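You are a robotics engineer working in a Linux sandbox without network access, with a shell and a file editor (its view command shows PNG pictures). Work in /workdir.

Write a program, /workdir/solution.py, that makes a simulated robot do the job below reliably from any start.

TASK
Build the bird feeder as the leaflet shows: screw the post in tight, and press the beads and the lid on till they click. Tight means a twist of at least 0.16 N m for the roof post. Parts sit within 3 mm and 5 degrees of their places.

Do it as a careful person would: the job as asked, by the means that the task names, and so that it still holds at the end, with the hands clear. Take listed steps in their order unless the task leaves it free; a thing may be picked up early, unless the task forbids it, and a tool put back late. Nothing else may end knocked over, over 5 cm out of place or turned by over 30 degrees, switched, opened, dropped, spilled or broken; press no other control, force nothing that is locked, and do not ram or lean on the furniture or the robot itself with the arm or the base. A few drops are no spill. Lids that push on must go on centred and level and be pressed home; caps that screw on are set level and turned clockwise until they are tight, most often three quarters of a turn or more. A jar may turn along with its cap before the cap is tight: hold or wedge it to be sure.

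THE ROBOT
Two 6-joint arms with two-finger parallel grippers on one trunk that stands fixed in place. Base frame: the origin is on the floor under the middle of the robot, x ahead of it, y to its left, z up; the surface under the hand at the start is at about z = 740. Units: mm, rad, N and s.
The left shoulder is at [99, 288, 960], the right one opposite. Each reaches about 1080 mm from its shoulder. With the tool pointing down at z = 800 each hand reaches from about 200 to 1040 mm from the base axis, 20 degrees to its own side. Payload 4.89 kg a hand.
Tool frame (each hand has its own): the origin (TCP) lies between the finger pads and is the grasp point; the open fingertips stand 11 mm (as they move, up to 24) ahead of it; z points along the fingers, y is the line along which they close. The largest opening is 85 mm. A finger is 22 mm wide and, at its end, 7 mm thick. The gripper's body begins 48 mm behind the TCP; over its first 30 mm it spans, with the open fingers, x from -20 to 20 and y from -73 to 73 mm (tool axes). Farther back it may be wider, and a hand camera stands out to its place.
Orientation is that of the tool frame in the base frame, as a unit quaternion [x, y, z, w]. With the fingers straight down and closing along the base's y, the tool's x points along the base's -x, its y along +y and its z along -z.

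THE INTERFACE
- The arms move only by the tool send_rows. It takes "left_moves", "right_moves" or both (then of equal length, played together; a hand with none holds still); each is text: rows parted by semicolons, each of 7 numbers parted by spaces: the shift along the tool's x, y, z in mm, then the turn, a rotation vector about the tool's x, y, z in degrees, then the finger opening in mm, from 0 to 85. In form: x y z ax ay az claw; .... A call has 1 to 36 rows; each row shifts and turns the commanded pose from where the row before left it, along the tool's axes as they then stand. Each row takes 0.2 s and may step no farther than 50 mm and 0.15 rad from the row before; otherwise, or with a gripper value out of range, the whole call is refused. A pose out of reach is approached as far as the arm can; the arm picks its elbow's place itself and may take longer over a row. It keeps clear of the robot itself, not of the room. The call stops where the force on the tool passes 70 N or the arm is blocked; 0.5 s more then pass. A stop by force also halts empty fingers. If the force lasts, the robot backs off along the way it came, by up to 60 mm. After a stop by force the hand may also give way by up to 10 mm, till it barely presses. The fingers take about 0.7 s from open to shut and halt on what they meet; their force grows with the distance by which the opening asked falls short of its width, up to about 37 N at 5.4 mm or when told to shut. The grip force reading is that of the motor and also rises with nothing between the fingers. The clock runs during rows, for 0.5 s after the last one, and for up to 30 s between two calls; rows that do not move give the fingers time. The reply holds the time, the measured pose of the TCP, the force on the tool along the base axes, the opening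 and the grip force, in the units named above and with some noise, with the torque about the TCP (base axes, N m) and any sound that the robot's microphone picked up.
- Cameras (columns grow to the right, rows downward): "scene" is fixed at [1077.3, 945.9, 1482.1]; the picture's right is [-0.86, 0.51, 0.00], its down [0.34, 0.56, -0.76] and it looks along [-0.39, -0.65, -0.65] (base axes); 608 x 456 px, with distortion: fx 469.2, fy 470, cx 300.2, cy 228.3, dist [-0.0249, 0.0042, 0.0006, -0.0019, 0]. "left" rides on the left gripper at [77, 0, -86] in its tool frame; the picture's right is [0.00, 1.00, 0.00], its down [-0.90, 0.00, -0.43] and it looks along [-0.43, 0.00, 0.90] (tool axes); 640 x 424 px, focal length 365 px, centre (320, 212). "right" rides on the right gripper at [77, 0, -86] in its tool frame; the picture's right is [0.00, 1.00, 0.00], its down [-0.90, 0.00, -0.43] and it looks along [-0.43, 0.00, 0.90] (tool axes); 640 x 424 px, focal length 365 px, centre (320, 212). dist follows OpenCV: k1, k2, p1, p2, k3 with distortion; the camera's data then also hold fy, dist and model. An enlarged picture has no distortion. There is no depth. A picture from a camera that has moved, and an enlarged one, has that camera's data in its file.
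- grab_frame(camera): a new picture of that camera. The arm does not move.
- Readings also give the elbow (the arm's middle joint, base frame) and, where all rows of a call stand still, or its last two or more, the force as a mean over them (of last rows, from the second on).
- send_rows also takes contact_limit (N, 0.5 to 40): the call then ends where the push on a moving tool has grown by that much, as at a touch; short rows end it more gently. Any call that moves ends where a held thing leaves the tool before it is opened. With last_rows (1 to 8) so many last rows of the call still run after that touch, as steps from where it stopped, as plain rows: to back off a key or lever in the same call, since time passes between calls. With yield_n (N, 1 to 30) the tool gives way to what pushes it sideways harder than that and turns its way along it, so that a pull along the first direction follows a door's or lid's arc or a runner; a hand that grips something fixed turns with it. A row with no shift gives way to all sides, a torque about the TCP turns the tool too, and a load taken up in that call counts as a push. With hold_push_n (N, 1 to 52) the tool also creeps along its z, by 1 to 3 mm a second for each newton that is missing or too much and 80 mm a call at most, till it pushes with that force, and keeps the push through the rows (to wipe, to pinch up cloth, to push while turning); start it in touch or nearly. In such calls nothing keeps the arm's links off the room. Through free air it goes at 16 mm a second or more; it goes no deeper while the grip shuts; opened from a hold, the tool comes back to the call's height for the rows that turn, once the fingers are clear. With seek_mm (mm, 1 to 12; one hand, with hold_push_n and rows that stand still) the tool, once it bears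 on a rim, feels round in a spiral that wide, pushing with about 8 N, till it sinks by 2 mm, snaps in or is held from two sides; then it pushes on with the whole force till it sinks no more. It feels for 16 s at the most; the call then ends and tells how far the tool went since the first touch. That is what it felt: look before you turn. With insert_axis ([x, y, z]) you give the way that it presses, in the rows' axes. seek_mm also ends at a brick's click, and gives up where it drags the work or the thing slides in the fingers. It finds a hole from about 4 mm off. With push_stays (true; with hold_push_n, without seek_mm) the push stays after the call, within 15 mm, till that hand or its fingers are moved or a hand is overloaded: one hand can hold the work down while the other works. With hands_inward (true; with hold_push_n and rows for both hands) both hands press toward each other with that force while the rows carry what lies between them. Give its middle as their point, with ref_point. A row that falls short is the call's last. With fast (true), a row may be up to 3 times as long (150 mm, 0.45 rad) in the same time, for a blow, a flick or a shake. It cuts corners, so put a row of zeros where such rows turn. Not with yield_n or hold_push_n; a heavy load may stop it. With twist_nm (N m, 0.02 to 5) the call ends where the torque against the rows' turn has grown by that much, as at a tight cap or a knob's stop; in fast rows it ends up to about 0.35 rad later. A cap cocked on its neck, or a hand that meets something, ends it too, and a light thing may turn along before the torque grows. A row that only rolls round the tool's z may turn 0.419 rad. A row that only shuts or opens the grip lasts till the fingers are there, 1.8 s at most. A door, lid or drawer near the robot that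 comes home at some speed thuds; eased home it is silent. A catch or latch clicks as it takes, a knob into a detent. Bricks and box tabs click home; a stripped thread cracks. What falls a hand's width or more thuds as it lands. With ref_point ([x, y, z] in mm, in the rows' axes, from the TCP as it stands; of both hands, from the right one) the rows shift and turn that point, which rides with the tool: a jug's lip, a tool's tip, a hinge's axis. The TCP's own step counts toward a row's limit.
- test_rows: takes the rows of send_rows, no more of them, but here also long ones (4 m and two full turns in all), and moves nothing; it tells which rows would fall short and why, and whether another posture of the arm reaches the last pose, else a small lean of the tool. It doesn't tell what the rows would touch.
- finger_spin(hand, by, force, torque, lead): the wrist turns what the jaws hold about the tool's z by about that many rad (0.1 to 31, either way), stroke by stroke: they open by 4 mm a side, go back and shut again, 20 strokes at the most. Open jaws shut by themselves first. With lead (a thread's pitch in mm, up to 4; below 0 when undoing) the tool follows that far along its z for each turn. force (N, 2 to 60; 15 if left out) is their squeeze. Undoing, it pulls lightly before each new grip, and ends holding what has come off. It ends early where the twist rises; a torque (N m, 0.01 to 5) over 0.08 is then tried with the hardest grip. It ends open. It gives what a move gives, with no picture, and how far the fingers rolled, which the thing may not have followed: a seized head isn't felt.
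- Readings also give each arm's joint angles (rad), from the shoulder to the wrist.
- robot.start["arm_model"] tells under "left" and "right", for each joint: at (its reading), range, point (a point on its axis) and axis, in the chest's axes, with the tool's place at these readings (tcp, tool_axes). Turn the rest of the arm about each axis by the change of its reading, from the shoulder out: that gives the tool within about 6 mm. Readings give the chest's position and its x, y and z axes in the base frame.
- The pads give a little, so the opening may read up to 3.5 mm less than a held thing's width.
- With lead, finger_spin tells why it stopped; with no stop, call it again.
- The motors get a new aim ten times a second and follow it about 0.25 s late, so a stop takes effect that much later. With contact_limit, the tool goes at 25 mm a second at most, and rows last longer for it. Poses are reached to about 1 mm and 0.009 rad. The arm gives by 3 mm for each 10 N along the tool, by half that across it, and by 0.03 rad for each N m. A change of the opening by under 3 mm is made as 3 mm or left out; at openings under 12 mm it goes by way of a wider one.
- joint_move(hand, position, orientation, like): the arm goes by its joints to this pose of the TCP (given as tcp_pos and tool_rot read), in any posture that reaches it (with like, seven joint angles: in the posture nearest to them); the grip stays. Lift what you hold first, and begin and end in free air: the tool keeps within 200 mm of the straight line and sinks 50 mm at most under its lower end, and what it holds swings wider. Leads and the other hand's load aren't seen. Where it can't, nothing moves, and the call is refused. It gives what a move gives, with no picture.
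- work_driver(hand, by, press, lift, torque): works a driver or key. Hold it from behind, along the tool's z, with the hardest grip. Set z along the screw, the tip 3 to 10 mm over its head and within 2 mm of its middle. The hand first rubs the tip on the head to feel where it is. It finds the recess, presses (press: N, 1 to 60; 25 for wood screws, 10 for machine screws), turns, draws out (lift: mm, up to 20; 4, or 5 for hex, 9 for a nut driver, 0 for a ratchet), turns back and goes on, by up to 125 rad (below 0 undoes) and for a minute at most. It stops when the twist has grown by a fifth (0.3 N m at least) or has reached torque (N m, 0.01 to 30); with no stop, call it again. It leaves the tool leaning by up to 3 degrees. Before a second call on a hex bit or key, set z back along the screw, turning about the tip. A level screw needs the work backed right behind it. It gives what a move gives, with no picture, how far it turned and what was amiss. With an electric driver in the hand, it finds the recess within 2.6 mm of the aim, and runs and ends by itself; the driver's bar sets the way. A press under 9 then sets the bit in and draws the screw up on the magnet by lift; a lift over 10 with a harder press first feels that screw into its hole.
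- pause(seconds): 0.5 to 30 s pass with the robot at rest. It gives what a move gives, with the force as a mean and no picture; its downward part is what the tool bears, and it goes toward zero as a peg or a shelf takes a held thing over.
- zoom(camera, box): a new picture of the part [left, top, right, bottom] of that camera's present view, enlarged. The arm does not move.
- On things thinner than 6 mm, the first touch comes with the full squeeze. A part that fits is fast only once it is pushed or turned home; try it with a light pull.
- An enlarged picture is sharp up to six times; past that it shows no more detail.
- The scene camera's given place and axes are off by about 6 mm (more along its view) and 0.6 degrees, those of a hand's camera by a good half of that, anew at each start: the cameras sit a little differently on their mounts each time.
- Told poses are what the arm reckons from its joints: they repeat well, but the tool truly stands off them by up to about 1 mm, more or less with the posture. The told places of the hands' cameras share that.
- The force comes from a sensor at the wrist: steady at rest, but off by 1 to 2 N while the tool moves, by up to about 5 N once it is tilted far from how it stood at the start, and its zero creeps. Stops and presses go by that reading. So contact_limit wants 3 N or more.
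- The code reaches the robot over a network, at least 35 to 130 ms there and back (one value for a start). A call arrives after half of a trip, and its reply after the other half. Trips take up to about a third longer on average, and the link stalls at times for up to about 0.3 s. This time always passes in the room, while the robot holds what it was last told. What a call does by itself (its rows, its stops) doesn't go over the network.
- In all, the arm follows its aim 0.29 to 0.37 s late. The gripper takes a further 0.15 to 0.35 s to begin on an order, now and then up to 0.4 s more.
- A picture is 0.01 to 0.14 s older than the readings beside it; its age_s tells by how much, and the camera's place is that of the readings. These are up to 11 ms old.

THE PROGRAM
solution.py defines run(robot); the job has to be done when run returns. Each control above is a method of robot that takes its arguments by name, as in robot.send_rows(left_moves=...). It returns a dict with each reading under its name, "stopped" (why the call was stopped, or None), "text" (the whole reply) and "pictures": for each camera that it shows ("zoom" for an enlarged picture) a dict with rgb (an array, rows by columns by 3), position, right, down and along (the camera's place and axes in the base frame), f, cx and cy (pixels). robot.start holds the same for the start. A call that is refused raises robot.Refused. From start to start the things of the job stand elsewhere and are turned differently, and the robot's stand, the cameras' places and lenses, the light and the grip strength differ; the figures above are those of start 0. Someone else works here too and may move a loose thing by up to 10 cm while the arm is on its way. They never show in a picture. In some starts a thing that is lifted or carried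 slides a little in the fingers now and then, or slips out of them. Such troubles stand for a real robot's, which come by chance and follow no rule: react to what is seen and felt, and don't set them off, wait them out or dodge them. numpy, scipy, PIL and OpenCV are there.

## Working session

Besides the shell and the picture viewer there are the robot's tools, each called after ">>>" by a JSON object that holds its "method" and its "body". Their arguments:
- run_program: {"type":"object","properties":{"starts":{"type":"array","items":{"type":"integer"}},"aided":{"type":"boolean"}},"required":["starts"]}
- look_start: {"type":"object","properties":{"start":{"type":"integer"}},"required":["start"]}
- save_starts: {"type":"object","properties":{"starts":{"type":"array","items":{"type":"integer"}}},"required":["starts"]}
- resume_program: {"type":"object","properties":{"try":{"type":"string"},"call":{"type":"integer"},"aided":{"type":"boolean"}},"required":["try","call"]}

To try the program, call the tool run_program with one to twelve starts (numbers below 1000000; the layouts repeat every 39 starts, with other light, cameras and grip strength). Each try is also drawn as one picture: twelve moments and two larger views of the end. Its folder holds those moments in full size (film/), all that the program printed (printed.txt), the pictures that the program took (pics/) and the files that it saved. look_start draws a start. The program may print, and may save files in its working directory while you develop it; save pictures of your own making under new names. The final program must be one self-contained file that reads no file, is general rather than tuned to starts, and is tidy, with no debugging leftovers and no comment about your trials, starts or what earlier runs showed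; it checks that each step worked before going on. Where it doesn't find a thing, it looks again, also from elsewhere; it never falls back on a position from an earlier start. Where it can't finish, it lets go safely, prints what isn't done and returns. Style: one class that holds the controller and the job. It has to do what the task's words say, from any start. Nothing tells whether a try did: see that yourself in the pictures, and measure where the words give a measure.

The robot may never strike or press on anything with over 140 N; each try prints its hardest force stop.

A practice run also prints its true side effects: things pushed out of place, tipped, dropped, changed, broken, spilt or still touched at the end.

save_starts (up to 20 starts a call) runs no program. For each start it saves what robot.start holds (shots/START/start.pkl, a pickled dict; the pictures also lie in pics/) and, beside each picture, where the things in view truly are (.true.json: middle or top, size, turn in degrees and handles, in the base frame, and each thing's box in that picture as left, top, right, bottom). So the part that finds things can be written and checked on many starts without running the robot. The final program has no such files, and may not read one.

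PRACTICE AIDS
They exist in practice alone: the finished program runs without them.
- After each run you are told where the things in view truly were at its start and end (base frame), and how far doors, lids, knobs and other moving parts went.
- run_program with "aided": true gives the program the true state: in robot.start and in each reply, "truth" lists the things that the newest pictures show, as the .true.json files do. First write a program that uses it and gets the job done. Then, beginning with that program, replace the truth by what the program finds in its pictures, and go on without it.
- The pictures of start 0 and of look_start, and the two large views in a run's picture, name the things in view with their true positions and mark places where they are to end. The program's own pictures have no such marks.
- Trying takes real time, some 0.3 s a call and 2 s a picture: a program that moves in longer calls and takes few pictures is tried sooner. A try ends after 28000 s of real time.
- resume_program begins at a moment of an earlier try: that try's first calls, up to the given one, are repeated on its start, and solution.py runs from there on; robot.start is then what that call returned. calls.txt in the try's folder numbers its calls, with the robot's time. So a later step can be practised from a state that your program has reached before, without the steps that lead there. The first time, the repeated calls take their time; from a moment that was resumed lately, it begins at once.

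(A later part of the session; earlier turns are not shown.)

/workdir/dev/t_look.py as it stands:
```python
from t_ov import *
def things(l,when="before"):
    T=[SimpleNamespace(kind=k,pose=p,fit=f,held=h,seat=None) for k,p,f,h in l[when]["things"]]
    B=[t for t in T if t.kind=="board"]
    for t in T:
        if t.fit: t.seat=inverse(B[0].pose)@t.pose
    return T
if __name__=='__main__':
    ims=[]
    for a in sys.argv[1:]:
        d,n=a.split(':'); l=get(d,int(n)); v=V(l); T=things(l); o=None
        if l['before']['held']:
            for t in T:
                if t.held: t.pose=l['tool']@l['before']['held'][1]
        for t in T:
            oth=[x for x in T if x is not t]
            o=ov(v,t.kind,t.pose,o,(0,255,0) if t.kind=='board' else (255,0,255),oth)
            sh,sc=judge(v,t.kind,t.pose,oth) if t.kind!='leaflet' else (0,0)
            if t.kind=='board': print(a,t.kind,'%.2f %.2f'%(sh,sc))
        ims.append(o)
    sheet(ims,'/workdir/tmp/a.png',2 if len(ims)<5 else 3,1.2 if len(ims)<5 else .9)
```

```bash
cd /workdir; cat src/p3_job.py
```

```text
# ---------------------------------------------------------------- the job

def first_answer(attempts):
    """Makes the attempts in turn till one gives something other than None."""
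    answers = (attempt() for attempt in attempts)
    return next((answer for answer in answers if answer is not None), None)


class BirdFeeder:
    """The controller of both arms, its picture of the table, and the job itself."""

    def __init__(self, robot):
        self.robot = robot
        self.now = dict(robot.start)
        self.white = {hand: white_balance(robot.start["pictures"][hand]["rgb"]) for hand in MIRROR}
        self.mount = {hand: np.zeros(7) for hand in MIRROR}
        self.opening = {hand: 85 for hand in MIRROR}
        self.calibrated, self.parked = set(), set()
        self.hand = self.main = "left"
        self.things = []
        self.board = self.leaflet = self.held = None
        self.cloud, self.wide_views = np.zeros((0, 3)), []
        self.worktop, self.last_missed = np.zeros((0, 2)), None
        self.overview, self.mirages, self.dropped = None, [], False
        self.dead_ends = []
        self.heard = ""

    # ------------------------------------------------------------ moving

    def reading(self, name):
        return np.array(self.now[f"{self.hand}_{name}"])

    @property
    def tool(self):
        turn = Rotation.from_quat(self.reading("tool_rot")).as_rotvec()
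        return frame(*self.reading("tcp_pos"), *turn)

    def send(self, poses, **options):
        """Takes the tool through the poses. False if something stopped it."""
        rows = []
        for before, after in zip([self.tool] + poses, poses):
            step = inverse(before) @ after
            numbers = *step[:3, 3], *turn_of(step) / DEG, self.opening[self.hand]
            rows.append(" ".join(f"{number:.3f}" for number in numbers))
        for first in range(0, len(rows), 36):
            moves = {f"{self.hand}_moves": ";".join(rows[first:first + 36])}
            self.now.update(self.robot.send_rows(**moves, **options))
            self.heard += " ".join(line for line in self.now["text"].splitlines()
                                   if line.startswith("heard"))
            if self.now["stopped"]:
                if "left the tool" in self.now["stopped"]:
                    self.lose_held()
                return False
        return True

    def move(self, goal, step=40.0, **options):
        return self.send(straight(self.tool, goal, step) + [goal], **options)

    def fingers(self, opening):
        self.opening[self.hand] = opening
        self.send([self.tool])

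    def settle(self, goal):
        """Ends within a fraction of a mm of goal. As the joints stick, it comes from above."""
        for _ in range(4):
            above = raised(goal, 6)
            self.send(straight(self.tool, above, 20) + straight(above, goal, 3) + [goal])
            error = inverse(goal) @ self.tool
            if distance(goal, self.tool) < 0.4 and np.linalg.norm(turn_of(error)) < 0.5 * DEG:
                return

    def lower(self, by, step=1.0, force=4.0):
        """Goes straight down by so many mm at most. True if it has touched something."""
        return not self.move(raised(self.tool, -by), step, contact_limit=force)

    def rise(self, by):
        """Goes straight up, as far as the arm reaches."""
        while by > 0 and joints_for(self.hand, raised(self.tool, by)) is None:
            by -= 5
        self.move(raised(self.tool, max(by, 3)), 25)

    def others(self, *left_out):
        return [thing for thing in self.things if not among(thing, left_out)]

    def obstacles(self, *left_out):
        return [column for thing in self.others(*left_out) for column in thing.columns]

    def room(self, hand, tool, opening, ignored=None, within=15.0):
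        """The gaps round the gripper and the arm at this tool pose, or None if out of reach."""
        joints = joints_for(hand, tool)
        if joints is None:
            return None
        obstacles = self.obstacles(ignored, self.held) + rest_of_robot(hand)
        points = skin("gripper", int(opening))
        gripper, arm = apply(tool, points), arm_at(hand, joints)[1]
        body = gripper[points[:, 2] < -30]
        found = [*gaps(gripper, obstacles, within), *gaps(arm, obstacles, within + 60) - 60,
                 min(body[:, 2].min() - TABLE - 5, arm[:, 2].min() - TABLE - 70, within)]
        if self.board is not None:      # a dowel is thin enough to pass between the points
            dowels = apply(inverse(tool) @ self.board.pose, DOWEL_AXES)
            found.append(gaps(dowels, gripper_as_obstacles(int(opening)), within + 3).min() - 3)
        return np.array(found)

    def elbow_room(self, tool):
        """The least gap round the arm and what it holds."""
        found = self.room(self.hand, tool, self.reading("opening"), within=25.0)
        if found is None:
            return -np.inf
        if self.held is None:
            return min(found.min(), tool[2, 3] - TABLE - 25)
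        load = apply(tool @ self.held.in_hand, skin(self.held.kind))
        obstacles = self.obstacles(self.held) + rest_of_robot(self.hand)
        return min(*found, *gaps(load, obstacles, 25.0), load[:, 2].min() - TABLE)

    def route(self, start, goal, margin=18):
        """A clear way to goal: up, across by the joints, and down. None if there is none."""
        spare = np.clip(min(self.elbow_room(start), self.elbow_room(goal)) - 2, -5, 10)
        top = max(start[2, 3], goal[2, 3])
        for lift, inward in product((0, 20, 50, 70, 90, 120, 150, 220, 300), (0, 120)):
            ends = [within_reach(self.hand, raised(pose, top + lift - pose[2, 3]), inward)
                    for pose in (start, goal)]
            if ends[0] is None or ends[1] is None:
                continue
            across = by_joints(self.hand, *ends) + ends[1:]
            up, down = straight(start, ends[0], 40), straight(ends[1], goal, 40)
            way = up + up[-1:] + across + down + [goal]
            poses = halved(way)
            away = (min(distance(pose, start), distance(pose, goal)) for pose in poses)
            if all(self.elbow_room(pose) >= min(spare + far / 3, margin)
                   for pose, far in zip(poses, away) if far > 1):
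                return way
        return None

    def outside(self, points):
        """How far the points lie outside the stretch of table on which the parts were found."""
        planes = faces(self.worktop)
        return (points[..., :2] @ planes[:, :2].T + planes[:, 2]).max(-1)

    def effort(self, poses):
        """How far a load goes by these poses. It counts for more where that is high up, over the
        board, or towards the edge of the table or of the arm's reach."""
        places = np.array([middle_of(self.held.kind, pose @ self.held.in_hand) for pose in poses])
        edge = np.array(BOXES["board"][:2]) / 2 + size_of(self.held.kind) / 4 + 15
        over = (np.abs(apply(inverse(self.board.pose), places)[:, :2]) < edge).all(1)
        reach = np.linalg.norm((places - ARM_BASE * MIRROR[self.hand])[:, :2], axis=1)
        beyond = np.clip(np.maximum(self.outside(places), reach - 900) / 10 + 1, 0, 6)
        weights = 3 * over + beyond + (places[:, 2] - TABLE) / 50
        return np.linalg.norm(np.diff(places, axis=0), axis=1) @ weights[1:]

    def carrying_route(self, goal):
        """A way for a load that keeps it low and beside the board for as long as can be."""
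        start, board = self.tool, self.board.pose
        way = self.route(start, goal)
        if (way and distance(start, goal) < 100
                or any(joints_for(self.hand, pose) is None for pose in (start, goal))):
            return way
        ways = [way] if way else []
        x, y = np.array(BOXES["board"][:2]) / 2 + min(size_of(self.held.kind), 150) / 2 + 30
        seat = np.clip(apply(inverse(board), goal[:3, 3]), -85, 85)
        spots = apply(board, np.vstack([block((-x, x), (-y, seat[1], y), [0]),
                                        block(seat[:1], (-y, y), [0])]))
        direct, rounds = [start] + by_joints(self.hand, start, goal), []
        for turns in [*permutations(spots, 1), *permutations(spots, 2)]:
            corners = np.array([start[:3, 3], *turns, goal[:3, 3]])[:, :2]
            lengths = np.cumsum(np.linalg.norm(np.diff(corners, axis=0), axis=1))
            stops = [direct[int(share * (len(direct) - 1))].copy()
                     for share in lengths[:-1] / lengths[-1]]
            for stop, turn in zip(stops, turns):
                stop[:3, 3] = *turn[:2], min(start[2, 3], goal[2, 3])
            rounds.append(list(zip([start] + stops, stops + [goal])))
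        rounds.sort(key=lambda legs: self.effort(sum((between(*leg, 6) for leg in legs), [])))
        for legs in rounds[:10]:
            if all(self.elbow_room(stop) >= 18 for stop, _ in legs[1:]):
                parts = [self.route(*leg) for leg in legs]
                ways += [sum(parts, [])] if all(parts) else []
        return min(ways, key=self.effort, default=None)

    def travel(self, goal):
        """Goes to goal by a clear way; with a load, at half the pace."""
        way = self.route(self.tool, goal) if self.held is None else self.carrying_route(goal)
        way = way or self.route(self.tool, goal, margin=8)
        if way is None:
            return False
        self.parked.discard(self.hand)
        return self.send(way if self.held is None else halved([self.tool] + way)[1:] + [goal])

    def park(self):
        if self.hand not in self.parked:
            if not self.travel(pointing(PARKING * MIRROR[self.hand])):
                raise RuntimeError(f"the {self.hand} arm has no way back")
            self.parked.add(self.hand)

    def use(self, hand):
        """Goes on with this hand, the other one drawn back."""
        for self.hand in sorted(MIRROR, key=lambda name: name == hand):
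            if self.hand != hand:
                self.park()

    # ------------------------------------------------------------ seeing

    def look(self):
        return self.view_of(self.robot.grab_frame(camera=self.hand)["pictures"][self.hand])

    def look_closely(self, kind, point):
        """An enlarged view of a part at this point, if it is small enough for that."""
        whole = imagined_view(self.tool, 0)
        share = (70 + 2.2 * size_of(kind)) / pixel_size(whole, point) / PICTURE[0]
        if share > 0.95:
            return self.look()
        half = PICTURE * max(share, 0.25) / 2
        middle = np.clip(project(whole, point), half, PICTURE - half)
        box = [int(value) for value in (*(middle - half), *(middle + half))]
        return self.view_of(self.robot.zoom(camera=self.hand, box=box)["pictures"]["zoom"])

    def view_of(self, picture):
        return make_view(picture, self.tool, self.reading("opening"), self.white[self.hand],
                         self.mount[self.hand])

    def put(self, thing, pose):
        """Notes where a thing is. What is fitted to the board goes along with the board."""
        thing.pose, thing.columns = pose, columns(thing.kind, pose)
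        if thing is self.board:
            for part in self.things:
                if part.seat is not None:
                    self.put(part, pose @ part.seat)

    def add(self, kind, pose, blur, view):
        thing = SimpleNamespace(kind=kind, blur=blur, seen_from=view.eye, seat=None, in_hand=None,
                                as_taken=None, failures=0, moved=False, doubted=self.dropped)
        self.put(thing, pose)
        self.things.append(thing)
        return thing

    def forget(self, thing):
        self.things = self.others(thing)
        self.last_missed, self.overview = thing.pose[:2, 3], None

    def lose_held(self):
        if self.held is not None:
            self.put(self.held, self.tool @ self.held.in_hand)
            self.forget(self.held)
            self.held, self.dropped, self.mirages = None, True, []
            for part in self.loose():
                part.doubted |= np.linalg.norm(part.pose[:2, 3] - self.last_missed) < 120

    def loose(self, kind=None):
        return [thing for thing in self.others(self.held) if thing.kind in STEPS
                and thing.seat is None and kind in (None, thing.kind)]

    def fitted(self, kind):
        return [thing for thing in self.things if thing.kind == kind and thing.seat is not None]

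    def missing(self):
        """The kinds of which not all are accounted for."""
        return [kind for kind, count in [("board", 1)] + [(k, len(STEPS[k])) for k in STEPS]
                if sum(thing.kind == kind for thing in self.things) < count]

    def blur(self, view, pose):
        """About how far off a place that is read from this view may be."""
        return pixel_size(view, pose[:3, 3]) * (1 if self.hand in self.calibrated else 2)

    def follow(self, thing, view):
        """Looks for a known thing in a view: True if seen, False if gone, None if unclear."""
        others = self.others(thing)
        share = lines_in(view, thing.kind, thing.pose, others)[1]
        if share < (0.08 if thing is self.board else 0.4):
            return None
        blur = self.blur(view, thing.pose)
        for slack in (2 + 3 * max(blur, thing.blur), 20):
            pose = locate(view, thing.kind, thing.pose, slack, others)
            if judge(view, thing.kind, pose, others)[1] > GOOD_FIT[thing.kind] * (slack + 80) / 100:
                if blur < 1.5 * thing.blur + 0.6 or distance(pose, thing.pose) > 4 * blur:
                    thing.blur = blur
                    self.put(thing, pose)
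                return True
        return False if share > 0.7 and blur < 1.5 * thing.blur + 0.5 else None

    def mirage(self, point):
        """Whether close looks have twice found nothing here."""
        return sum(np.linalg.norm(point - other) < 25 for other in self.mirages) > 1

    def covered(self, view, kind, pose):
        """Whether a known thing stands where this one would be, or in front of it."""
        others = self.others(self.board if kind == "board" else None)
        if any(behind(thing, middle_of(kind, pose), view.eye) for thing in others):
            return True
        return kind != "board" and gaps(apply(pose, skin(kind)), self.obstacles(), 1).min() < -8

    def observe(self, view):
        """Brings the picture of the table up to date. Returns the things that the view shows."""
        if self.held is not None:
            self.put(self.held, self.tool @ self.held.in_hand)
        seen = []
        for thing in [self.board] * (self.board is not None) + self.loose():
            found = self.follow(thing, view)
            if found and not any(behind(other, middle_of(thing.kind, thing.pose), view.eye)
                                 for other in seen if other.kind == thing.kind):
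                seen.append(thing)
            elif found is not None and thing is not self.board:
                self.forget(thing)
        wanted = {*self.missing(), *(thing.kind for thing in self.loose())}
        if not among(self.board, seen):
            wanted.add("board")
        for kind, poses, slack in guesses(view):
            if kind not in wanted or self.covered(view, kind, poses[0]):
                continue
            others = self.others(self.board if kind == "board" else None)
            poses = [locate(view, kind, pose, slack, others) for pose in poses]
            marks = [judge(view, kind, pose, others, 1.0) for pose in poses]
            best = int(np.argmax([score * min(share, 0.6) for share, score in marks]))
            pose, (share, score) = poses[best], marks[best]
            surplus = kind != "board" and kind not in self.missing()
            if (share < 0.5 + 0.2 * surplus or score < GOOD_FIT[kind] + 0.05 * surplus
                    or self.covered(view, kind, pose) or self.mirage(middle_of(kind, pose))):
                continue
            if kind != "board" or self.board is None:
                seen.append(self.add(kind, pose, self.blur(view, pose), view))
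            else:
                reverse = pose[:3, 0] @ self.board.pose[:3, 0] < 0
                self.put(self.board, pose @ frame(rz=np.pi * reverse))
                seen.append(self.board)
            if kind == "board":
                self.board = seen[-1]
                wanted.remove(kind)
        return seen

    def viewpoint(self, hand, target, away, turn=0.0, leans=(0, 10, 20, 30, 40), floor=0.0):
        """A clear tool pose from which the camera sees target from so many mm away."""
        bearing = np.arctan2(*(target - ARM_BASE * MIRROR[hand])[1::-1])
        for lean, share in product(leans, (1, 0.75, 0.5, 0.25, 0)):
            tool = pointing(target, bearing + turn * share, lean * DEG)
            tool = tool @ frame(*(away * np.array([0.35, 0, -0.937]) - CAMERA[:3, 3]))
            found = self.room(hand, tool, 85, within=30.0)
            if found is not None and found.min() >= 25 and tool[2, 3] >= floor:
                return tool
        return None

    def overlook(self, target, turn=0.0, away=480):
        """Takes in the table round target from high up, with whichever hand can."""
        floor = TABLE + (LEAFLET_HEIGHT + 50 if self.leaflet is None else 150)
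        for hand, extra in product(sorted(MIRROR, key=lambda name: name != self.main), (0, 130)):
            tool = self.viewpoint(hand, target, away + extra, turn, (10, 20, 30), floor)
            if tool is not None:
                self.use(hand)
                if self.held is None:
                    self.opening[hand] = 85
                if self.travel(tool):
                    self.take_in(self.look())
                    return

    def take_in(self, view):
        """Observes a wide view, and uses it to place the leaflet while that is uncertain."""
        if self.leaflet is None or self.leaflet.blur > 0.25:
            view.landmarks = landmarks(view)
            points = [triangulate(earlier, view) for earlier in self.wide_views]
            self.cloud = np.vstack([self.cloud, *points])
            self.wide_views.append(view)
            pose, share = fit_leaflet(self.cloud, self.wide_views)
            if pose is not None:
                self.things = self.others(self.leaflet)
                self.leaflet = self.add("leaflet", pose, 1 - share, view)
                for thing in self.loose():
                    if behind(self.leaflet, middle_of(thing.kind, thing.pose), thing.seen_from):
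                        self.things = self.others(thing)
        self.observe(view)
        self.overview = view

    def levels(self, others, point=None):
        """The heights at which a part can lie on the other things, or on those near a point."""
        return {0} | {round(apply(thing.pose, pieces(thing.kind)[0])[:, 2].max() - TABLE)
                      for thing in others if thing.kind not in TALL and
                      (point is None or gaps(point[None] * [1, 1, 0] + [0, 0, TABLE],
                                             thing.columns, 30).min() < 10)}

    def best_fit(self, views, kind, point, known):
        """(score, pose) of the way of lying near point that fits the views best."""
        others = self.others(known)
        self.follow(self.board, views[0])
        poses = [raised(seat, ENTRY[kind][1]) for seat in self.free_seats(kind)]
        poses += rough_poses(views, kind, point, self.levels(others, point), others)
        return identify(views, kind, poses + ([known.pose] if known else []), others)

    def examine(self, kind, point, known=None):
        """Looks closely, from three sides, how a part lies near point, and notes it."""
        others, views, size = self.others(known), [], size_of(kind)
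        self.use(self.main)
        self.opening[self.hand] = 85
        for turn, away in product((0, 110, -110, 60, -60, 160, -160), (175, 240)):
            tool = self.viewpoint(self.hand, point, away + size / 2, turn * DEG, (15, 25, 0))
            if tool is None or len(views) == 3:
                continue
            eye = (tool @ CAMERA)[:3, 3]
            if (all(unit(view.eye - point) @ unit(eye - point) < 0.88 for view in views)
                    and not any(behind(other, point + [0, 0, 8], eye) for other in others
                                if other.kind in TALL)
                    and self.travel(tool)):
                views.append(self.look_closely(kind, point))
        if not views:
            self.overlook(point, away=330)
            return among(known, self.things)
        score, pose = self.best_fit(views, kind, point, known)
        if score < GOOD_FIT[kind]:
            self.mirages.append(point)
            self.things = others
            return False
        known = known or self.add(kind, pose, 0.0, views[0])
        known.blur, known.doubted = 0.5, False
        self.put(known, pose)
        return True

    def find_fallen(self, kind):
        """Examines what the last wide view shows of this kind's colour that nothing explains."""
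        view, self.overview = self.overview, None
        middle = self.board.pose[:2, 3] if self.last_missed is None else self.last_missed
        points = []
        for clue in [] if view is None else clues(view, kind, self.things):
            for level in sorted(self.levels(self.things), reverse=True):
                point = on_level(view, project(view, clue), level + 15)
                if (level in self.levels(self.things, point) and not self.mirage(point)
                        and np.linalg.norm(point[:2] - middle) < 450
                        and all(np.linalg.norm(point - other) > 25 for other in points)):
                    points.append(point)
        points.sort(key=lambda point: np.linalg.norm(point[:2] - middle))
        return any(self.examine(kind, point) for point in points[:4])

    def search(self, done):
        """Looks over the table until done() holds: where a thing was last missed, then from one
        known place to the next, and all that again from nearer by."""
        for turn, away in ((0, 480), (60 * DEG, 380), (-60 * DEG, 300)):
            visited = []
            while not done():
                spots = [middle_of(thing.kind, thing.pose)[:2] for thing in self.others(self.held)
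                         if thing.kind not in ("leaflet", "bead")] + list(self.worktop)
                spots = np.array(spots or [(700, y) for y in (0, 300, -300)])
                if visited:
                    apart = np.linalg.norm(spots[:, None] - visited, axis=2).min(1)
                    if apart.max() < away / 3.5:
                        break
                    visited.append(spots[apart.argmax()])
                else:
                    visited.append(spots.mean(0) if self.last_missed is None else self.last_missed)
                self.overlook(np.r_[visited[-1], TABLE], turn, away)
        return done()

    def calibrate(self, thing):
        """Finds how the camera really sits on the hand, from views of one thing."""
        views = []
        for away, turn, lean in ((330, 0, 0), (200, -100, 0), (300, -60, 20), (190, 0, -15),
                                 (300, 60, 20), (200, 100, 0)):
            tool = self.viewpoint(self.hand, middle_of(thing.kind, thing.pose), away, turn * DEG,
                                  range(lean, 41, 10))
            if tool is not None and self.travel(tool):
                view, before = self.look(), thing.pose
                if among(thing, self.observe(view)):
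                    views.append(view)
                if distance(before, thing.pose) > 15 or not among(thing, self.things):
                    return False
        if len(views) < 3:
            return False
        doubt = [5, 5, 1, 0, 0, 0.03 * (thing.kind in BOXES)] + [4] * 3 + [0.007] * 3 + [0.003]
        pose, mount = refine(views, thing.kind, thing.pose, frame(*thing.pose[:3, 3]), doubt,
                             self.others(thing), (14, 10, 6, 4, 2, 2), self.mount[self.hand])
        if np.mean([judge(remount(view, mount), thing.kind, pose, self.others(thing))[1]
                    for view in views]) < GOOD_FIT[thing.kind]:
            return False
        self.mount[self.hand] = mount
        self.calibrated.add(self.hand)
        self.put(thing, raised(pose, thing.pose[2, 3] - pose[2, 3]))
        return True

    def get_bearings(self):
        """Finds the board, the leaflet and the parts, and chooses the hand that builds."""
        for self.hand in MIRROR:
            self.take_in(self.view_of(self.robot.start["pictures"][self.hand]))
        if not self.search(lambda: self.board is not None):
            raise RuntimeError("the board is not to be seen")
        middle = self.board.pose[:3, 3]
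        self.main = min(MIRROR, key=lambda hand: np.hypot(*(middle - ARM_BASE * MIRROR[hand])[:2]))
        for turn in (-30, 30, 0, -60, 60):
            if self.leaflet is None:
                self.overlook(middle + 120 * unit(middle * [1, 1, 0]), turn * DEG)
            elif self.leaflet.blur > 0.25:
                self.overlook(apply(self.leaflet.pose, np.array([0, 2 * turn, 0])), turn * DEG)
        for _ in range(4):
            self.search(lambda: not self.missing())
            self.worktop = np.vstack([apply(thing.pose, pieces(thing.kind)[0])[:, :2]
                                      for thing in self.things if thing.kind not in TALL])
            self.use(self.main)
            if self.calibrate(self.board):
                self.search(lambda: not self.missing())
                return
            self.overlook(self.board.pose[:3, 3])
        raise RuntimeError("the camera could not be calibrated on the board")
```

```bash
cd /workdir; sed -n 1,300p src/p4_work.py
```

```text
    # ------------------------------------------------------------ planning

    def strain(self, hand, tool, opening, part, lift):
        """How awkward it is to come down to a tool pose from lift mm above; inf if it can't be."""
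        if (joints_for(hand, raised(tool, lift)) is None or
                any((np.abs(tool - end) < [0.3, 0.3, 0.3, 8]).all() for end in self.dead_ends)):
            return np.inf
        found = self.room(hand, tool, opening, part)
        tips = apply(tool, skin("gripper", int(max(opening - PLAY, 0))))[:, 2].min()
        if found is None or found.min() < 1.5 or tips < TABLE + 0.3:
            return np.inf
        joints = joints_for(hand, tool)
        return (4 * ((1 - found / 15) ** 2).sum() + 8 * abs(tool[2, 1]) + 0.15 * abs(joints[5])
                + 2 * max(0.8 - joints[2], 0))

    def easiest(self, hand, part, poses, hold):
        """(strain, pose) of the best among the part's poses and their likes, held like this."""
        options, approach = [], TABLE + ENTRY[part.kind][0] + headroom(part.kind) + 3
        for pose in poses:
            on_board = pose[2, 3] > TABLE + 5 and upright(pose)
            lift = approach - pose[2, 3] if on_board else HOVER
            way, opening = distance(pose, part.pose) / 400, HOLDS[part.kind][0] + PLAY
            options += [(way + self.strain(hand, like @ hold, opening, part, lift), like)
                        for like in like_poses(part.kind, pose)]
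        return min(options, key=lambda option: option[0], default=(np.inf, None))

    def plan(self, hand, part, targets, holds):
        """The best way to take a part for one of the targets, as (its pose, the hold), or None."""
        least, best = np.inf, None
        for cost, hold in holds:
            if cost < least:
                strain, pose = self.easiest(hand, part, [part.pose], hold)
                if cost + strain < least:
                    cost += strain + self.easiest(hand, part, targets, hold)[0]
                    if cost < least:
                        least, best = cost, (pose, hold)
        return best

    def free_seats(self, kind):
        seats = [frame(x, y, z, rz=heading) for x, y, z, heading in STEPS[kind]]
        return [self.board.pose @ seat for seat in seats
                if all(distance(seat, part.seat) > 5 for part in self.fitted(kind))]

    def can_seat(self, part):
        """Whether the main hand could bring a part like this to one of its seats."""
        seats = self.free_seats(part.kind)
        return any(self.easiest(self.main, part, seats, hold)[0] < np.inf
                   for _, hold in grasps(part.kind, LEANS))

    def can_take(self, part):
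        """Whether the main hand could get hold of a part where it lies."""
        kind, pose = part.kind, part.pose
        holds = grasps(kind, LEANS) if upright(pose) else pinches(kind, tilt_of(pose))
        return any(self.easiest(self.main, part, [pose], hold)[0] < np.inf for _, hold in holds)

    def free_spots(self, part, hand):
        """Open places among the parts' own, which this hand and the main one reach with ease."""
        axes = [np.arange(axis.min(), axis.max(), 20) for axis in self.worktop.T]
        spots = np.array(list(product(*axes)))
        spots = spots[self.outside(spots) < -25]
        obstacles = self.obstacles(part)
        size = np.hypot(*skin(part.kind)[:, :2].T).max()
        costs = np.array([size + 70 - gaps(np.array([[*spot, TABLE]]), obstacles, size + 70).min()
                          for spot in spots]) * 4
        costs += 0.2 * np.linalg.norm(spots - part.pose[:2, 3], axis=1)
        for name in {hand, self.main}:
            reach = np.linalg.norm(spots - (ARM_BASE * MIRROR[name])[:2], axis=1)
            costs += np.maximum(np.abs(reach - 650) - 130, 0)
        chosen = []
        for spot in spots[np.argsort(costs)]:
            if len(chosen) < 8 and all(np.linalg.norm(spot - other) > 50 for other in chosen):
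                chosen.append(spot)
        return chosen

    def open_poses(self, part, poses):
        obstacles = self.obstacles(part)
        return [pose for pose in poses
                if gaps(apply(pose, skin(part.kind)), obstacles, 15).min() >= 12]

    def handy(self, part, poses, targets, holds):
        """The best of the poses for the main hand to take the part from, for one of the targets."""
        holds = [hold for _, hold in holds
                 if self.easiest(self.main, part, targets, hold)[0] < np.inf][:4]
        strains = [min((self.easiest(self.main, part, [pose], hold)[0] for hold in holds),
                       default=np.inf) for pose in poses]
        return [poses[i] for i in np.argsort(strains)[:20] if strains[i] < np.inf]

    def standing_poses(self, part, spots):
        """Ways to stand a part at the spots, if possible such that it can be fitted from there."""
        kind, headings = part.kind, range(0, 180, 30) if part.kind in BOXES else (0,)
        poses = self.open_poses(part, [resting(kind, spot, 0, heading * DEG)
                                       for spot, heading in product(spots, headings)])
        return self.handy(part, poses, self.free_seats(kind), grasps(kind, LEANS)) or poses

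    def lying_poses(self, part, spots):
        """Ways to lay a part down at the spots from which it can then be stood up."""
        kind = part.kind
        poses = self.open_poses(part, [resting(kind, spot, RESTS[kind][0], heading * DEG)
                                       for spot, heading in product(spots, range(0, 360, 30))])
        return self.handy(part, poses, self.standing_poses(part, spots), side_grasps(kind, SLANTS))

    # ------------------------------------------------------------ taking and holding

    def still_held(self):
        """Whether the part is still between the fingers. If not, its place is unknown."""
        if self.reading("opening") < 4:
            self.lose_held()
        return self.held is not None

    def well_held(self):
        """Whether the fingers have the part where it is as wide as it should be."""
        if not self.still_held():
            return False
        width = HOLDS[self.held.kind][0]
        return abs(self.reading("opening") - width) < max(5, width / 5)

    def fetch(self, hand, part, targets, holds):
        """Picks a part up. None if this hand has no way to, else whether it now holds it."""
        width, chosen = HOLDS[part.kind][0], None
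        for _ in range(4):
            if chosen is None:
                chosen = self.plan(hand, part, targets(), holds)
                if chosen is None:
                    return None
                self.put(part, chosen[0])
                self.use(hand)
                if hand not in self.calibrated and not self.calibrate(part):
                    return False
            self.opening[hand] = width + PLAY
            hover = raised(part.pose @ chosen[1], HOVER)
            if not self.travel(hover):
                return False
            if not among(part, self.observe(self.look())):
                self.forget(part)
                return False
            if on_side(part.pose) and part.pose[:3, 2] @ chosen[0][:3, 2] < 0:
                chosen = None
                continue
            goal = part.pose @ chosen[1]
            if self.strain(hand, goal, width + PLAY, part, HOVER) == np.inf:
                chosen = None
            elif distance(goal, hover) < 15:
                break
        else:
            return False
        near = raised(goal, 35)
        self.send(straight(self.tool, near, 20) + straight(near, goal, 4) + [goal], contact_limit=6)
        if self.tool[2, 3] > goal[2, 3] + 3:
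            self.dead_ends.append(goal)
            self.rise(HOVER)
            return False
        part.as_taken = part.in_hand = inverse(chosen[1])
        part.in_hand[[0, 2], 3] = (inverse(self.tool) @ part.pose)[[0, 2], 3]
        self.fingers(0)
        self.held = part
        if self.well_held():
            self.rise(CARRY)
            if self.still_held():
                return self.well_held()
        self.lose_held()
        self.fingers(width + PLAY)
        self.rise(HOVER)
        return False

    def measure_hold(self):
        """Sees how the held part lies in the fingers. False if that is not clear."""
        part, tool = self.held, self.tool
        pose = tool @ part.as_taken
        view = self.look_closely(part.kind, middle_of(part.kind, pose))
        grip = tool @ frame(z=apply(part.as_taken, np.array([0, 0, HOLDS[part.kind][1]]))[2])
        pose = locate_held(view, part.kind, pose, grip)
        if pose is not None:
            part.in_hand = inverse(tool) @ pose
        return pose is not None

    def let_go(self, pose, lift):
        part, self.held = self.held, None
        self.put(part, pose)
        self.fingers(HOLDS[part.kind][0] + PLAY)
        self.rise(lift)

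    def set_down(self, targets):
        """Stands the held part on the table at the best of the targets."""
        part = self.held
        for _ in range(3):
            strain, pose = self.easiest(self.hand, part, self.open_poses(part, targets),
                                        inverse(part.in_hand))
            if strain == np.inf or not self.still_held():
                return False
            arrived = self.travel(raised(pose @ inverse(part.in_hand), CARRY))
            if not self.still_held():
                return False
            above = 6 if self.well_held() and self.measure_hold() else CARRY
            self.observe(self.look())
            if arrived and self.open_poses(part, [pose]):
                self.settle(raised(pose @ inverse(part.in_hand), above))
                if self.lower(above + 14, force=3) and self.still_held():
                    self.let_go(pose, HOVER + 20)
                    self.observe(self.look())
                    part.doubted = self.dropped
                    return True
                self.rise(CARRY)
                targets = [target for target in targets if distance(target, pose) > 40]
        return False

    def new_place(self, part, hand, aim):
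        """The targets and the holds by which a part is to stand, to lie such that it can be
        stood up, or just to get into the open."""
        kind, spots, tilt = part.kind, self.free_spots(part, hand), tilt_of(part.pose)
        if aim == "stand":
            holds = grasps(kind, LEANS) if upright(part.pose) else side_grasps(kind, SLANTS)
            return self.standing_poses(part, spots), holds
        if aim == "lie":
            holds = (side_grasps(kind, (90, 75, 105, 60)) + pinches(kind, tilt)
                     if on_side(part.pose) else side_grasps(kind, (135, 130, 140, 125)))
            return self.lying_poses(part, spots), holds
        poses = [resting(kind, spot, tilt, heading * DEG)
                 for spot, heading in product(spots[:4], range(0, 360, 90))]
        return self.open_poses(part, poses), pinches(kind, tilt)

    def rearrange(self, part):
        """Stands a part up, or brings it to an open place. None if neither hand has a way to."""
        standing = upright(part.pose)
        if part.kind in BOXES and not standing:
            return self.tip_over(part)
        aims = ("stand",) if standing else ("stand", "lie", "free")
        for aim, hand in product(aims, sorted(MIRROR, key=lambda name: name != self.main)):
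            targets, holds = self.new_place(part, hand, aim)
            holding = self.fetch(hand, part, lambda: targets, holds)
            if holding is not None:
                part.moved = True
                return holding and self.set_down(targets)
        return None

    def tip_over(self, rail):
        """Lays a rail flat that stands on its edge. None if there is no room for that."""
        thickness, options = height_of(rail.kind), []
        axis = rail.pose @ frame(z=thickness / 2, rx=-np.sign(rail.pose[2, 1]) * np.pi / 2)
        for along, turn, side in product((0, 25, -25, 45, -45), (0, np.pi), (1, -1)):
            start = axis @ pointing((along, 0, 4), turn) @ frame(z=-fingertip(thickness))
            lower_edge = axis @ frame(y=-side * thickness / 2, z=-HOLDS[rail.kind][0] / 2)
            end = raised(shifted(start, lower_edge, [0, 0, 0, side * 50 * DEG, 0, 0]), 4)
            strain = sum(self.strain(self.main, tool, thickness + PLAY, rail, HOVER)
                         for tool in (start, end))
            options.append((strain + abs(along) / 20, start, end))
        strain, start, end = min(options, key=lambda option: option[0])
        if strain == np.inf:
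            return None
        self.use(self.main)
        self.opening[self.hand] = thickness + PLAY
        if self.travel(raised(start, HOVER)) and not self.lower(HOVER, 4, 6):
            self.fingers(0)
            self.move(end, 4)
            self.lower(10, force=3)
            self.fingers(thickness + 4)
            self.move(self.tool @ frame(z=-20), 4)
        self.rise(HOVER)
        self.forget(rail)
        return True

    def nudge(self, part):
        """Pushes a part into the open with the shut fingertips. None if there is no room to."""
        middle, length = middle_of(part.kind, part.pose), 30 + size_of(part.kind) / 3
        points = apply(part.pose, skin(part.kind)) - middle
        obstacles = self.obstacles(part)
        options = []
        levels = [3] + [BOARD_TOP + 2] * int(np.ptp(points[:, 2]) > BOARD_TOP + 6)
        for heading, side, level in product(np.arange(0, 360, 15) * DEG, (90, -90), levels):
            way, across = frame(rz=heading)[:3, :2].T
            back = (points @ way)[np.abs(points @ across) < 11].min()
            tips = middle + way * (back - 13) + [0, 0, points[:, 2].min() + level]
            start = pointing(tips, heading + side * DEG) @ frame(z=-fingertip(0))
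            end = frame(*way * (length + 6)) @ start
            front = middle + points[points @ way > 0] + [0, 0, 3]
            room = [gaps(front + way * by, obstacles, 30).min() for by in np.linspace(0, length, 6)]
            outside = self.outside(middle + way * length)
            strain = max(self.strain(self.main, tool, 0, part, HOVER) for tool in (start, end))
            if min(room) > min(room[0], 3) - 2 and strain < np.inf:
                options.append((strain + level - room[-1] + max(outside + 40, 0), start, end))
        if not options:
            return None
        _, start, end = min(options, key=lambda option: option[0])
        self.use(self.main)
        if not self.travel(raised(start, HOVER)):
            return False
        self.fingers(0)
        if not self.lower(HOVER, 4, 6):
            self.move(end, 4, contact_limit=8)
        self.rise(HOVER)
        self.forget(part)
        return True

    def helpful_pull(self, solved, lengths):
        """A clear shift of the board after which solved() holds, or None."""
        here = self.board.pose
        toward = unit((ARM_BASE * MIRROR[self.main] - here[:3, 3]) * [1, 1, 0])
        obstacles = self.obstacles(self.board, *(t for t in self.things if t.seat is not None))
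        for length, turn in product(lengths, (0, 30, -30, 60, -60)):
            way = apply(frame(rz=turn * DEG), toward)
```

```bash
cd /workdir; sed -n 300,580p src/p4_work.py; sed -n 298,338p src/p2_vision.py
```

```text
            way = apply(frame(rz=turn * DEG), toward)
            if all(gaps(apply(frame(*way * by) @ here, skin("board")), obstacles, 5).min() >= 5
                   for by in range(15, length + 5, 15)):
                self.put(self.board, frame(*way * (length - 15)) @ here)
                helps = solved()
                self.put(self.board, here)
                if helps:
                    return frame(*way * length)
        return None

    def pull_board(self, solved, lengths):
        """Slides the board nearer by its post, such that solved() holds. None if it can't be."""
        shift = self.helpful_pull(solved, lengths) if self.fitted("post") and not solved() else None
        if shift is None:
            return None
        post, opening = self.fitted("post")[0], HOLDS["post"][0] + PLAY
        chosen = self.plan(self.main, post, [shift @ post.pose], grasps("post", LEANS))
        if chosen is None:
            return None
        on_board = inverse(self.board.pose) @ chosen[0] @ chosen[1]
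        self.use(self.main)
        self.opening[self.hand] = opening
        if not self.travel(raised(self.board.pose @ on_board, HOVER)):
            return False
        self.observe(self.look())
        if distance(self.tool, self.board.pose @ on_board) < 3 and not self.lower(HOVER, 4, 6):
            self.fingers(0)
            start = self.tool
            self.move(shift @ start, 4, contact_limit=15)
            self.put(self.board, frame(*(self.tool - start)[:2, 3]) @ self.board.pose)
            self.fingers(opening)
        self.rise(HOVER)
        self.observe(self.look())
        return True

    def clear_round(self, centre):
        """Moves away a part that stands close to a thing. None if there is none to move."""
        near = [(gaps(apply(part.pose, skin(part.kind)), centre.columns, 60).min(), part)
                for part in self.loose() if part is not centre and not part.moved]
        return first_answer(partial(self.rearrange, part)
                            for gap, part in sorted(near, key=lambda pair: pair[0]) if gap < 60)

    def make_way(self, part):
        """Where the main hand has no way with a part: looks again, then makes room at the part
        or at its seat, whichever lacks it."""
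        if not part.failures and upright(part.pose):
            for thing in (self.board, part):
                self.overlook(thing.pose[:3, 3], away=330)
            return False
        can_seat, can_take = partial(self.can_seat, part), partial(self.can_take, part)
        if can_seat():
            return first_answer([partial(self.rearrange, part), partial(self.clear_round, part),
                                 partial(self.nudge, part),
                                 partial(self.pull_board, can_take, (30, 45, 80))])
        return first_answer([partial(self.pull_board, can_seat, (30, 45)),
                             partial(self.clear_round, self.board),
                             partial(self.pull_board, can_seat, (80, 120))])

    # ------------------------------------------------------------ fitting

    def lookout(self, over):
        """The tool pose at or near this one that shows most of the board past the held part."""
        part, options, best = self.held, [], (-np.inf, None)
        sides, across = (0, 90, -90, 160, -160, 230, -230), over[:3, 1]
        for back, side, up in product((0, 120, 240), sides, (0, 35, 70)):
            tool = frame(*across * side + np.cross([0, 0, back], across)) @ raised(over, up)
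            cost = (np.linalg.norm([back, side, up]) + distance(tool, self.tool) / 4) / 2000
            options.append((cost, 18 if back or side else 0, tool))
        for cost, room, tool in sorted(options, key=lambda option: option[0]):
            if best[0] < 1.25 - cost and self.elbow_room(tool) > room:
                self.put(part, tool @ part.in_hand)
                view = imagined_view(tool, self.reading("opening"))
                share = lines_in(view, "board", self.board.pose, self.others(self.board))[1]
                merit = min(share, 0.25) + (share > 0.12) - cost
                best = max(best, (merit, tool), key=lambda option: option[0])
        return best[1]

    def take_aim(self, seat, above):
        """Brings the held part over its seat, and measures both the part and the board."""
        part = self.held
        for _ in range(4):
            before = self.board.pose
            tool = self.lookout(raised(before @ seat @ inverse(part.in_hand), above))
            if tool is None:
                return False
            arrived = self.travel(tool)
            if not self.well_held():
                return False
            measured = arrived and self.measure_hold()
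            if not among(self.board, self.observe(self.look())):
                self.overlook(before[:3, 3], away=350)
            elif measured and np.abs(self.board.pose - before)[:2, 3].max() < 12:
                over = raised(self.board.pose @ seat @ inverse(part.in_hand), above)
                return distance(over, self.tool) < 20 or self.travel(over)
        return False

    def set_on(self, part):
        """Lowers the held part onto a free seat as far as it goes by itself. Returns that seat."""
        seats = self.free_seats(part.kind)
        strain, pose = self.easiest(self.hand, part, seats, inverse(part.in_hand))
        if strain == np.inf:
            return None
        seat = inverse(self.board.pose) @ pose
        entry, short = ENTRY[part.kind]
        drop = entry - seat[2, 3]
        for _ in range(4):
            if not self.take_aim(seat, drop + headroom(part.kind)):
                if self.held is not None and self.well_held():
                    self.dead_ends.append(pose @ inverse(part.in_hand))
                return None
            goal = self.board.pose @ seat @ inverse(part.in_hand)
            self.settle(raised(goal, drop + 3))
            heights = np.r_[drop + 2:drop - 4:-1, drop - 4:short + 7:-3, short + 5:short - 9:-1]
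            left = self.tool[2, 3] - goal[2, 3]
            for force in (4, 10, None):
                if force is None:
                    self.send([self.tool] * 2, hold_push_n=10, seek_mm=4,
                              insert_axis=(-self.tool[2, :3]).tolist())
                else:
                    self.send([raised(self.tool, height - left) for height in heights
                               if height < left], contact_limit=force)
                if not self.still_held():
                    return None
                left = self.tool[2, 3] - goal[2, 3]
                if left < short - 5:
                    break
                if left < short + 2.5:
                    return seat
            self.rise(drop + 8 + goal[2, 3] - self.tool[2, 3])
        return None

    def twist(self, axis):
        """The torque on the tool about an upright axis; it grows against a clockwise turn."""
        lever = (self.tool[:3, 3] - axis[:3, 3]) / 1000
        return (self.reading("torque") + np.cross(lever, self.reading("ft_force")))[2]

    def bear_down(self, force):
        for _ in range(3):
            missing = force - self.reading("ft_force")[2]
            if missing > 2:
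                self.move(raised(self.tool, -0.35 * missing), 1.0)

    def swings(self, axis, step, limit):
        """Tool poses ever further round an upright axis, for as long as the arm can follow."""
        poses = []
        while len(poses) * abs(step) < limit:
            pose = shifted(self.tool, axis, [0, 0, 0, 0, 0, step * (len(poses) + 1)])
            found = self.room(self.hand, pose, 40)
            if found is None or found.min() < 4:
                break
            poses.append(pose)
        return poses

    def screw_in(self, post):
        """Turns the post clockwise till it is tight. A push keeps the board from turning along."""
        axis, level = frame(*middle_of("post", self.tool @ post.in_hand)), self.tool[2, 3]
        turned, zero = 0.0, self.twist(axis)
        while turned < 16 * np.pi and self.still_held():
            self.bear_down(8)
            stroke = self.swings(axis, -0.08, 2 * np.pi)[:-6] or [self.tool]
            if self.send([raised(pose, -0.08 * LEAD * k) for k, pose in enumerate(stroke)],
                         twist_nm=0.08):
                turned += 0.08 * max(len(stroke), 10)
            else:
                turned += 1
                self.bear_down(10)
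                for _ in range(14):
                    self.send(self.swings(axis, -2.5 * DEG, 2 * DEG) * 2 or [self.tool])
                    if self.twist(axis) - zero > TIGHT:
                        return True
            self.fingers(HOLDS["post"][0] + PLAY)
            self.move(raised(self.tool, level - min(turned * LEAD, 5) - self.tool[2, 3]))
            self.send(self.swings(axis, 0.13, 2 * np.pi) or [self.tool])
            zero = self.twist(axis)
            self.fingers(0)
        return False

    def press_home(self, part):
        """Presses on a part with the shut fingertips till it clicks."""
        top = apply(part.pose, np.array([0, 0, height_of(part.kind) + ENTRY[part.kind][1]]))
        leans, yaws = np.arange(0, 41, 10) * DEG, np.arange(-180, 180, 15) * DEG
        tools = [(lean, pointing(top, yaw, lean) @ frame(x=-9.5 * (lean > 0), z=-fingertip(0)))
                 for lean, yaw in product(leans, yaws)]
        costs = [6 * lean + self.strain(self.hand, tool, 0, part, 30) for lean, tool in tools]
        if min(costs) == np.inf:
            return False
        on_board = inverse(self.board.pose) @ tools[int(np.argmin(costs))][1]
        for force in (24, 32, 40):
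            self.travel(raised(self.board.pose @ on_board, 30))
            self.fingers(0)
            self.observe(self.look())
            self.settle(raised(self.board.pose @ on_board, 4))
            self.lower(10 + 0.3 * force, force=force)
            self.rise(35)
            if "snap" in self.heard:
                return True
        return False

    def in_place(self, part):
        """Looks whether a part sits where it was fitted."""
        view = self.look()
        self.observe(view)
        others = self.others(part)
        pose = refine([view], part.kind, part.pose, frame(*middle_of(part.kind, part.pose)),
                      [2, 2, 1, 0, 0, 0.01 * (part.kind in BOXES)], others, (5, 3, 2))[0]
        share, score = judge(view, part.kind, pose, others)
        return share < 0.2 or (score > 0.8 * GOOD_FIT[part.kind] and distance(pose, part.pose) < 3)

    def mount_part(self, part):
        """Takes one part from the table to its seat. None if the main hand can't do that."""
        kind = part.kind
        if not upright(part.pose):
            return None
        holding = self.fetch(self.main, part, lambda: self.free_seats(kind), grasps(kind, LEANS))
        if not holding:
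            return holding
        self.heard = ""
        seat = self.set_on(part)
        if seat is None:
            return False
        loose = kind == "post" and not self.screw_in(part)
        if not self.still_held():
            self.rise(HOVER)
            return False
        self.let_go(self.board.pose @ seat, max(ENTRY[kind][0] - seat[2, 3] + 15, HOVER))
        if loose:
            raise RuntimeError("the post does not get tight")
        part.seat = seat
        if not self.in_place(part) or (kind in ("bead", "lid") and not self.press_home(part)):
            self.forget(part)
            return False
        return True

    def put_away(self):
        """Leaves whatever the hand still holds on the table."""
        if self.still_held():
            part = self.held
            self.put(part, self.tool @ part.in_hand)
            self.set_down(self.standing_poses(part, self.free_spots(part, self.hand)))
        if self.still_held():
            self.lower(self.tool[2, 3] - TABLE, 4)
            self.fingers(self.reading("opening") + PLAY)
            self.lose_held()
            self.rise(HOVER)

    def do_step(self, kind):
        for _ in range(len(STEPS[kind]) + 12):
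            if not self.free_seats(kind):
                break
            self.search(lambda: self.overview is not None or not self.missing())
            if not self.search(lambda: kind not in self.missing() or self.find_fallen(kind)):
                raise RuntimeError(f"a {kind} is not to be seen")
            part = min(self.loose(kind),
                       key=lambda thing: (thing.failures, distance(thing.pose, self.board.pose)))
            if part.doubted and not self.examine(kind, middle_of(kind, part.pose), part):
                continue
            done = self.mount_part(part)
            if not (self.make_way(part) if done is None else done):
                self.put_away()
                part.failures, part.doubted = part.failures + 1, True
        if self.free_seats(kind):
            raise RuntimeError(f"a {kind} could not be fitted")

    def build(self):
        try:
            self.get_bearings()
            for kind in STEPS:
                self.do_step(kind)
            self.park()
        except (RuntimeError, self.robot.Refused) as trouble:
            self.put_away()
            undone = [kind for kind in STEPS if len(self.fitted(kind)) < len(STEPS[kind])]
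            print(f"Stopped: {trouble}. Not fitted: {', '.join(undone)}.")
        else:
            print("The bird feeder is built.")


def run(robot):
    BirdFeeder(robot).build()
                                      for nudge in 1e-4 * np.eye(len(free))]) / 1e-4
            weighted = slopes.T * 0.3 / (1 + (4 * miss / reach) ** 2)
            values = values - np.linalg.solve(weighted @ slopes + np.eye(len(free)),
                                              weighted @ miss + values)
    place, _, change = unpack(values)
    return place, None if mount is None else mount + change


def judge(view, kind, pose, others, colour=0.25):
    """How much of a thing the view should show at this pose, and how well it does (0 to 1).
    A wrong colour costs this share of the score; glare can wash it out."""
    lines, share = lines_in(view, kind, pose, others)
    if len(lines) < 12:
        return 0.0, 0.0
    if kind in BOXES:
        length, width, height = BOXES[kind]
        spots = block(np.linspace(-0.3, 0.3, 9) * length, (-width / 5, width / 5), [height])
    else:
        radius, height = {"post": (4, 85), "cup": (13, 44), "spool": (8.5, 28), "bead": (5, 11),
                          "lid": (65, 12)}[kind]
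        spots = ring(0, 0, height, radius, 16)[:, :3]
    spots = apply(pose, spots)
    spots = spots[visible(view, spots, [other for other in others if other.kind != "board"])]
    tint = 1.0
    if len(spots) > 3:
        u, v = project(view, spots).round().astype(int).T
        tint = min(coloured(view, kind)[v, u].mean() / 0.5, 1)
    return share, support(view, lines, pose[None])[0] * (1 - colour * (1 - tint))


def locate(view, kind, pose, slack, others):
    """The pose of a thing that rests within slack mm of where it is thought to be."""
    swivel = min(slack / 70, 0.15) if kind in BOXES or on_side(pose) else 0
    found = []
    for turn in (0, np.pi) if kind == "post" and on_side(pose) else (0,):
        pivot = frame(*middle_of(kind, pose))
        place = sweep([view], kind, shifted(pose, pivot, [0, 0, 0, 0, 0, turn]), pivot,
                      np.array([slack, slack, 0, 0, 0, swivel]), others)
        pivot = frame(*middle_of(kind, place))
        found.append(refine([view], kind, place, pivot, [4, 4, 0, 0, 0, swivel], others)[0])
    return max(found, key=lambda place: judge(view, kind, place, others)[1])
```

```bash
cd /workdir; cat build.py; ls dev; ls runs | tail -30; cat dev/summ.py; cat dev/t_wall.py; cat dev/at.py
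```

```text
import sys
s=''.join(open(f'/workdir/src/{n}.py').read() for n in ('p1_geometry','p2_vision','p3_job','p4_work'))
open('/workdir/dev/feeder.py','w').write(s)
if 'final' not in sys.argv:
    s+='''

def run(robot):
    import sys; sys.path.insert(0,'/workdir/dev')
    import harness
    harness.instrument(globals(),robot)[1]()
'''
open('/workdir/solution.py','w').write(s)
__pycache__
at.py
base0.py
data.py
drops.py
dropstat.py
e1.py
e2.py
e3.py
e4.py
e5.py
e6.py
e7.py
e8.py
ed.py
extract.py
feeder.py
fit0.py
harness.py
hook_drop.py
hook_drops22.py
hook_wedge.py
kin.py
lg.sh
m_board.py
m_lathe.py
m_leaf.py
m_lid.py
m_prof.py
mkresume.py
mkresume2.py
pic.py
rec.sh
replay.py
show.py
summ.py
t_14.py
t_27.py
t_27b.py
t_36.py
t_bead.py
t_bead2.py
t_bf.py
t_board.py
t_close.py
t_clue.py
t_col.py
t_det.py
t_far.py
t_final.py
t_fold.py
t_gap.py
t_geo.py
t_held.py
t_held2.py
t_hold.py
t_holdall.py
t_hp.py
t_hs.py
t_ident.py
t_ident_show.py
t_look.py
t_ly.py
t_miss.py
t_mont.py
t_n.py
t_ov.py
t_prof.py
t_pull.py
t_seats.py
t_seq.py
t_slips.py
t_swing.py
t_wall.py
t_wedge.py
t_wedge2.py
t_x.py
x7.npy
044_start27
044_start28
044_start29
044_start30
044_start31
044_start32
044_start33
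044_start34
044_start35
044_start36
044_start37
044_start38
045_start14
045_start27
045_start36
045_start88
046_start14
047_start27
048_start105
048_start144
048_start248
048_start287
048_start66
048_start67
048_start70
048_start72
048_start74
048_start75
048_start76
048_start77
import sys,re,glob
for d in sorted(sum((glob.glob(f'/workdir/runs/{a}*') for a in sys.argv[1:]),[])):
    L=open(d+'/log.txt').read().split('\n'); ev=[]; kind=''; n=''; lastT=''
    for l in L:
        s=l.strip()
        m=re.match(r'#(\d+)',s)
        if m: n=m.group(1)
        if s.startswith('>mount_part'): kind=s[12:].split('<')[0]
        m=re.search(r' T(-?[\d.]+) o',s)
        if m: lastT=m.group(1)
        if s.startswith('<screw_in'): ev.append(f'screw#{n} T{lastT} {s.split()[1]}')
        if 'left the tool' in s: ev.append(f'DROP {kind}#{n}')
        elif 'thud' in s or 'crack' in s: ev.append(f'NOISE#{n}')
        if 'seek_mm' in s:
            m=re.search(r'touch: (\[.*?\])',s); ev.append(f'seek {kind}#{n}'+(m.group(1).replace(' ','') if m else '')+('' if 'it sank' in s else ' '+s.split('hand): ')[-1][:40]))
        elif 'stopped in' in s and 'left the tool' not in s and 'changed by as much' not in s and 'twist' not in s and 'torque' not in s: ev.append(f'STOP#{n} '+s.split('hand): ')[-1][:40])
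        m=re.match(r'<(fetch|take_aim|measure_hold|in_place|press_home|set_down|calibrate|search|set_on|screw_in) (False|None)',s)
        if m: ev.append(f'{m.group(1)}={m.group(2)} {kind}#{n}')
        if s.startswith('>rearrange'): ev.append('rearr '+s[11:].split('<')[0]+'#'+n)
        if 'Traceback' in s: ev.append('CRASH')
    print(d.split('/')[-1],L[-2],'|','; '.join(ev),'|',open(d+'/printed.txt').read().strip()[:100])
import glob,pickle,sys,numpy as np,os
from feeder import *
rows=[]
for d in sorted(glob.glob('/workdir/runs/0[2-9][0-9]_*')):
    if not os.path.exists(d+'/states.pkl') or os.path.exists(d+'/resumed.pkl'): continue
    S=pickle.load(open(d+'/states.pkl','rb'))
    lf=[t[1] for t in S[-1]['after']['things'] if t[0]=='leaflet']
    if not lf: continue
    back=inverse(lf[0]); worst=(-1e9,); base=max(apply(back,ARM_BASE*MIRROR[h])[0] for h in MIRROR)
    part=max(apply(back,apply(t[1],np.vstack(pieces(t[0]))))[:,0].max() for t in S[min(len(S)-1,22)]['after']['things'] if t[0]!='leaflet')
    _,calls=pickle.load(open(d+'/calls.pkl','rb')); late=-1e9
    for i,(n,kw,r) in enumerate(calls):
        if n!='send_rows': continue
        h='left' if 'left_moves' in kw else 'right'
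        tool=frame(*r[h+'_tcp_pos'],*Rotation.from_quat(r[h+'_tool_rot']).as_rotvec()); j=joints_for(h,tool)
        if j is None: continue
        p=apply(back,np.vstack([arm_at(h,j)[1],r[h+'_elbow']])); k=p[:,0].argmax()
        if 'leant' in r['text']: print('   leant',d[-11:],i+1,p[k].round(),k)
        worst=max(worst,(round(p[k,0]),i+1,int(k),round(p[k,2])))
        if i>30: late=max(late,round(p[k,0]))
    rows.append((worst[0],d.split('/')[-1],worst[1:],'late',late,'base',round(base),'part',round(part)))
    del calls
rows.sort(reverse=True)
for r in rows[:22]: print(*r)
print(len(rows),'parts max',sorted(r[-1] for r in rows)[-8:],'base max',sorted(r[-3] for r in rows)[-8:])
"""job_at(run, n): the controller as it stood after look n of that run, with the present code"""
from t_look import *
def job_at(d,n,when='after'):
    start,calls=pickle.load(open(f'/workdir/runs/{d}/calls.pkl','rb'))
    L=extract(d); l=[l for l in L if l['n']<=n][-1]
    j=BirdFeeder(SimpleNamespace(start=start))
    for _,_,r in calls[:n]:
        if 'left_tcp_pos' in r: j.now.update(r)
    def load(st):
        j.things=[]
        for k,p,f,h in st['things']:
            t=j.add(k,p,0.5,SimpleNamespace(eye=np.zeros(3)))
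            if k=='board': j.board=t
            if k=='leaflet': j.leaflet=t
            t.f=f
            if h: j.held=t; t.in_hand=st['held'][1]
        for t in j.things:
            if t.f: t.seat=inverse(j.board.pose)@t.pose
    first=([x for x in L if x['by']=='calibrate'] or [[x for x,y in zip(L,L[1:]) if y['mount'].any()][0]])[0]
    load(first['before']); j.held=None
    j.worktop=np.vstack([apply(t.pose,pieces(t.kind)[0])[:,:2] for t in j.things if t.kind not in ('post','lid','leaflet')])
    load(l[when]); j.hand=l['hand']; j.main=first['hand']; j.calibrated={j.main}; j.mount[j.hand]=l['mount']
    return j
```

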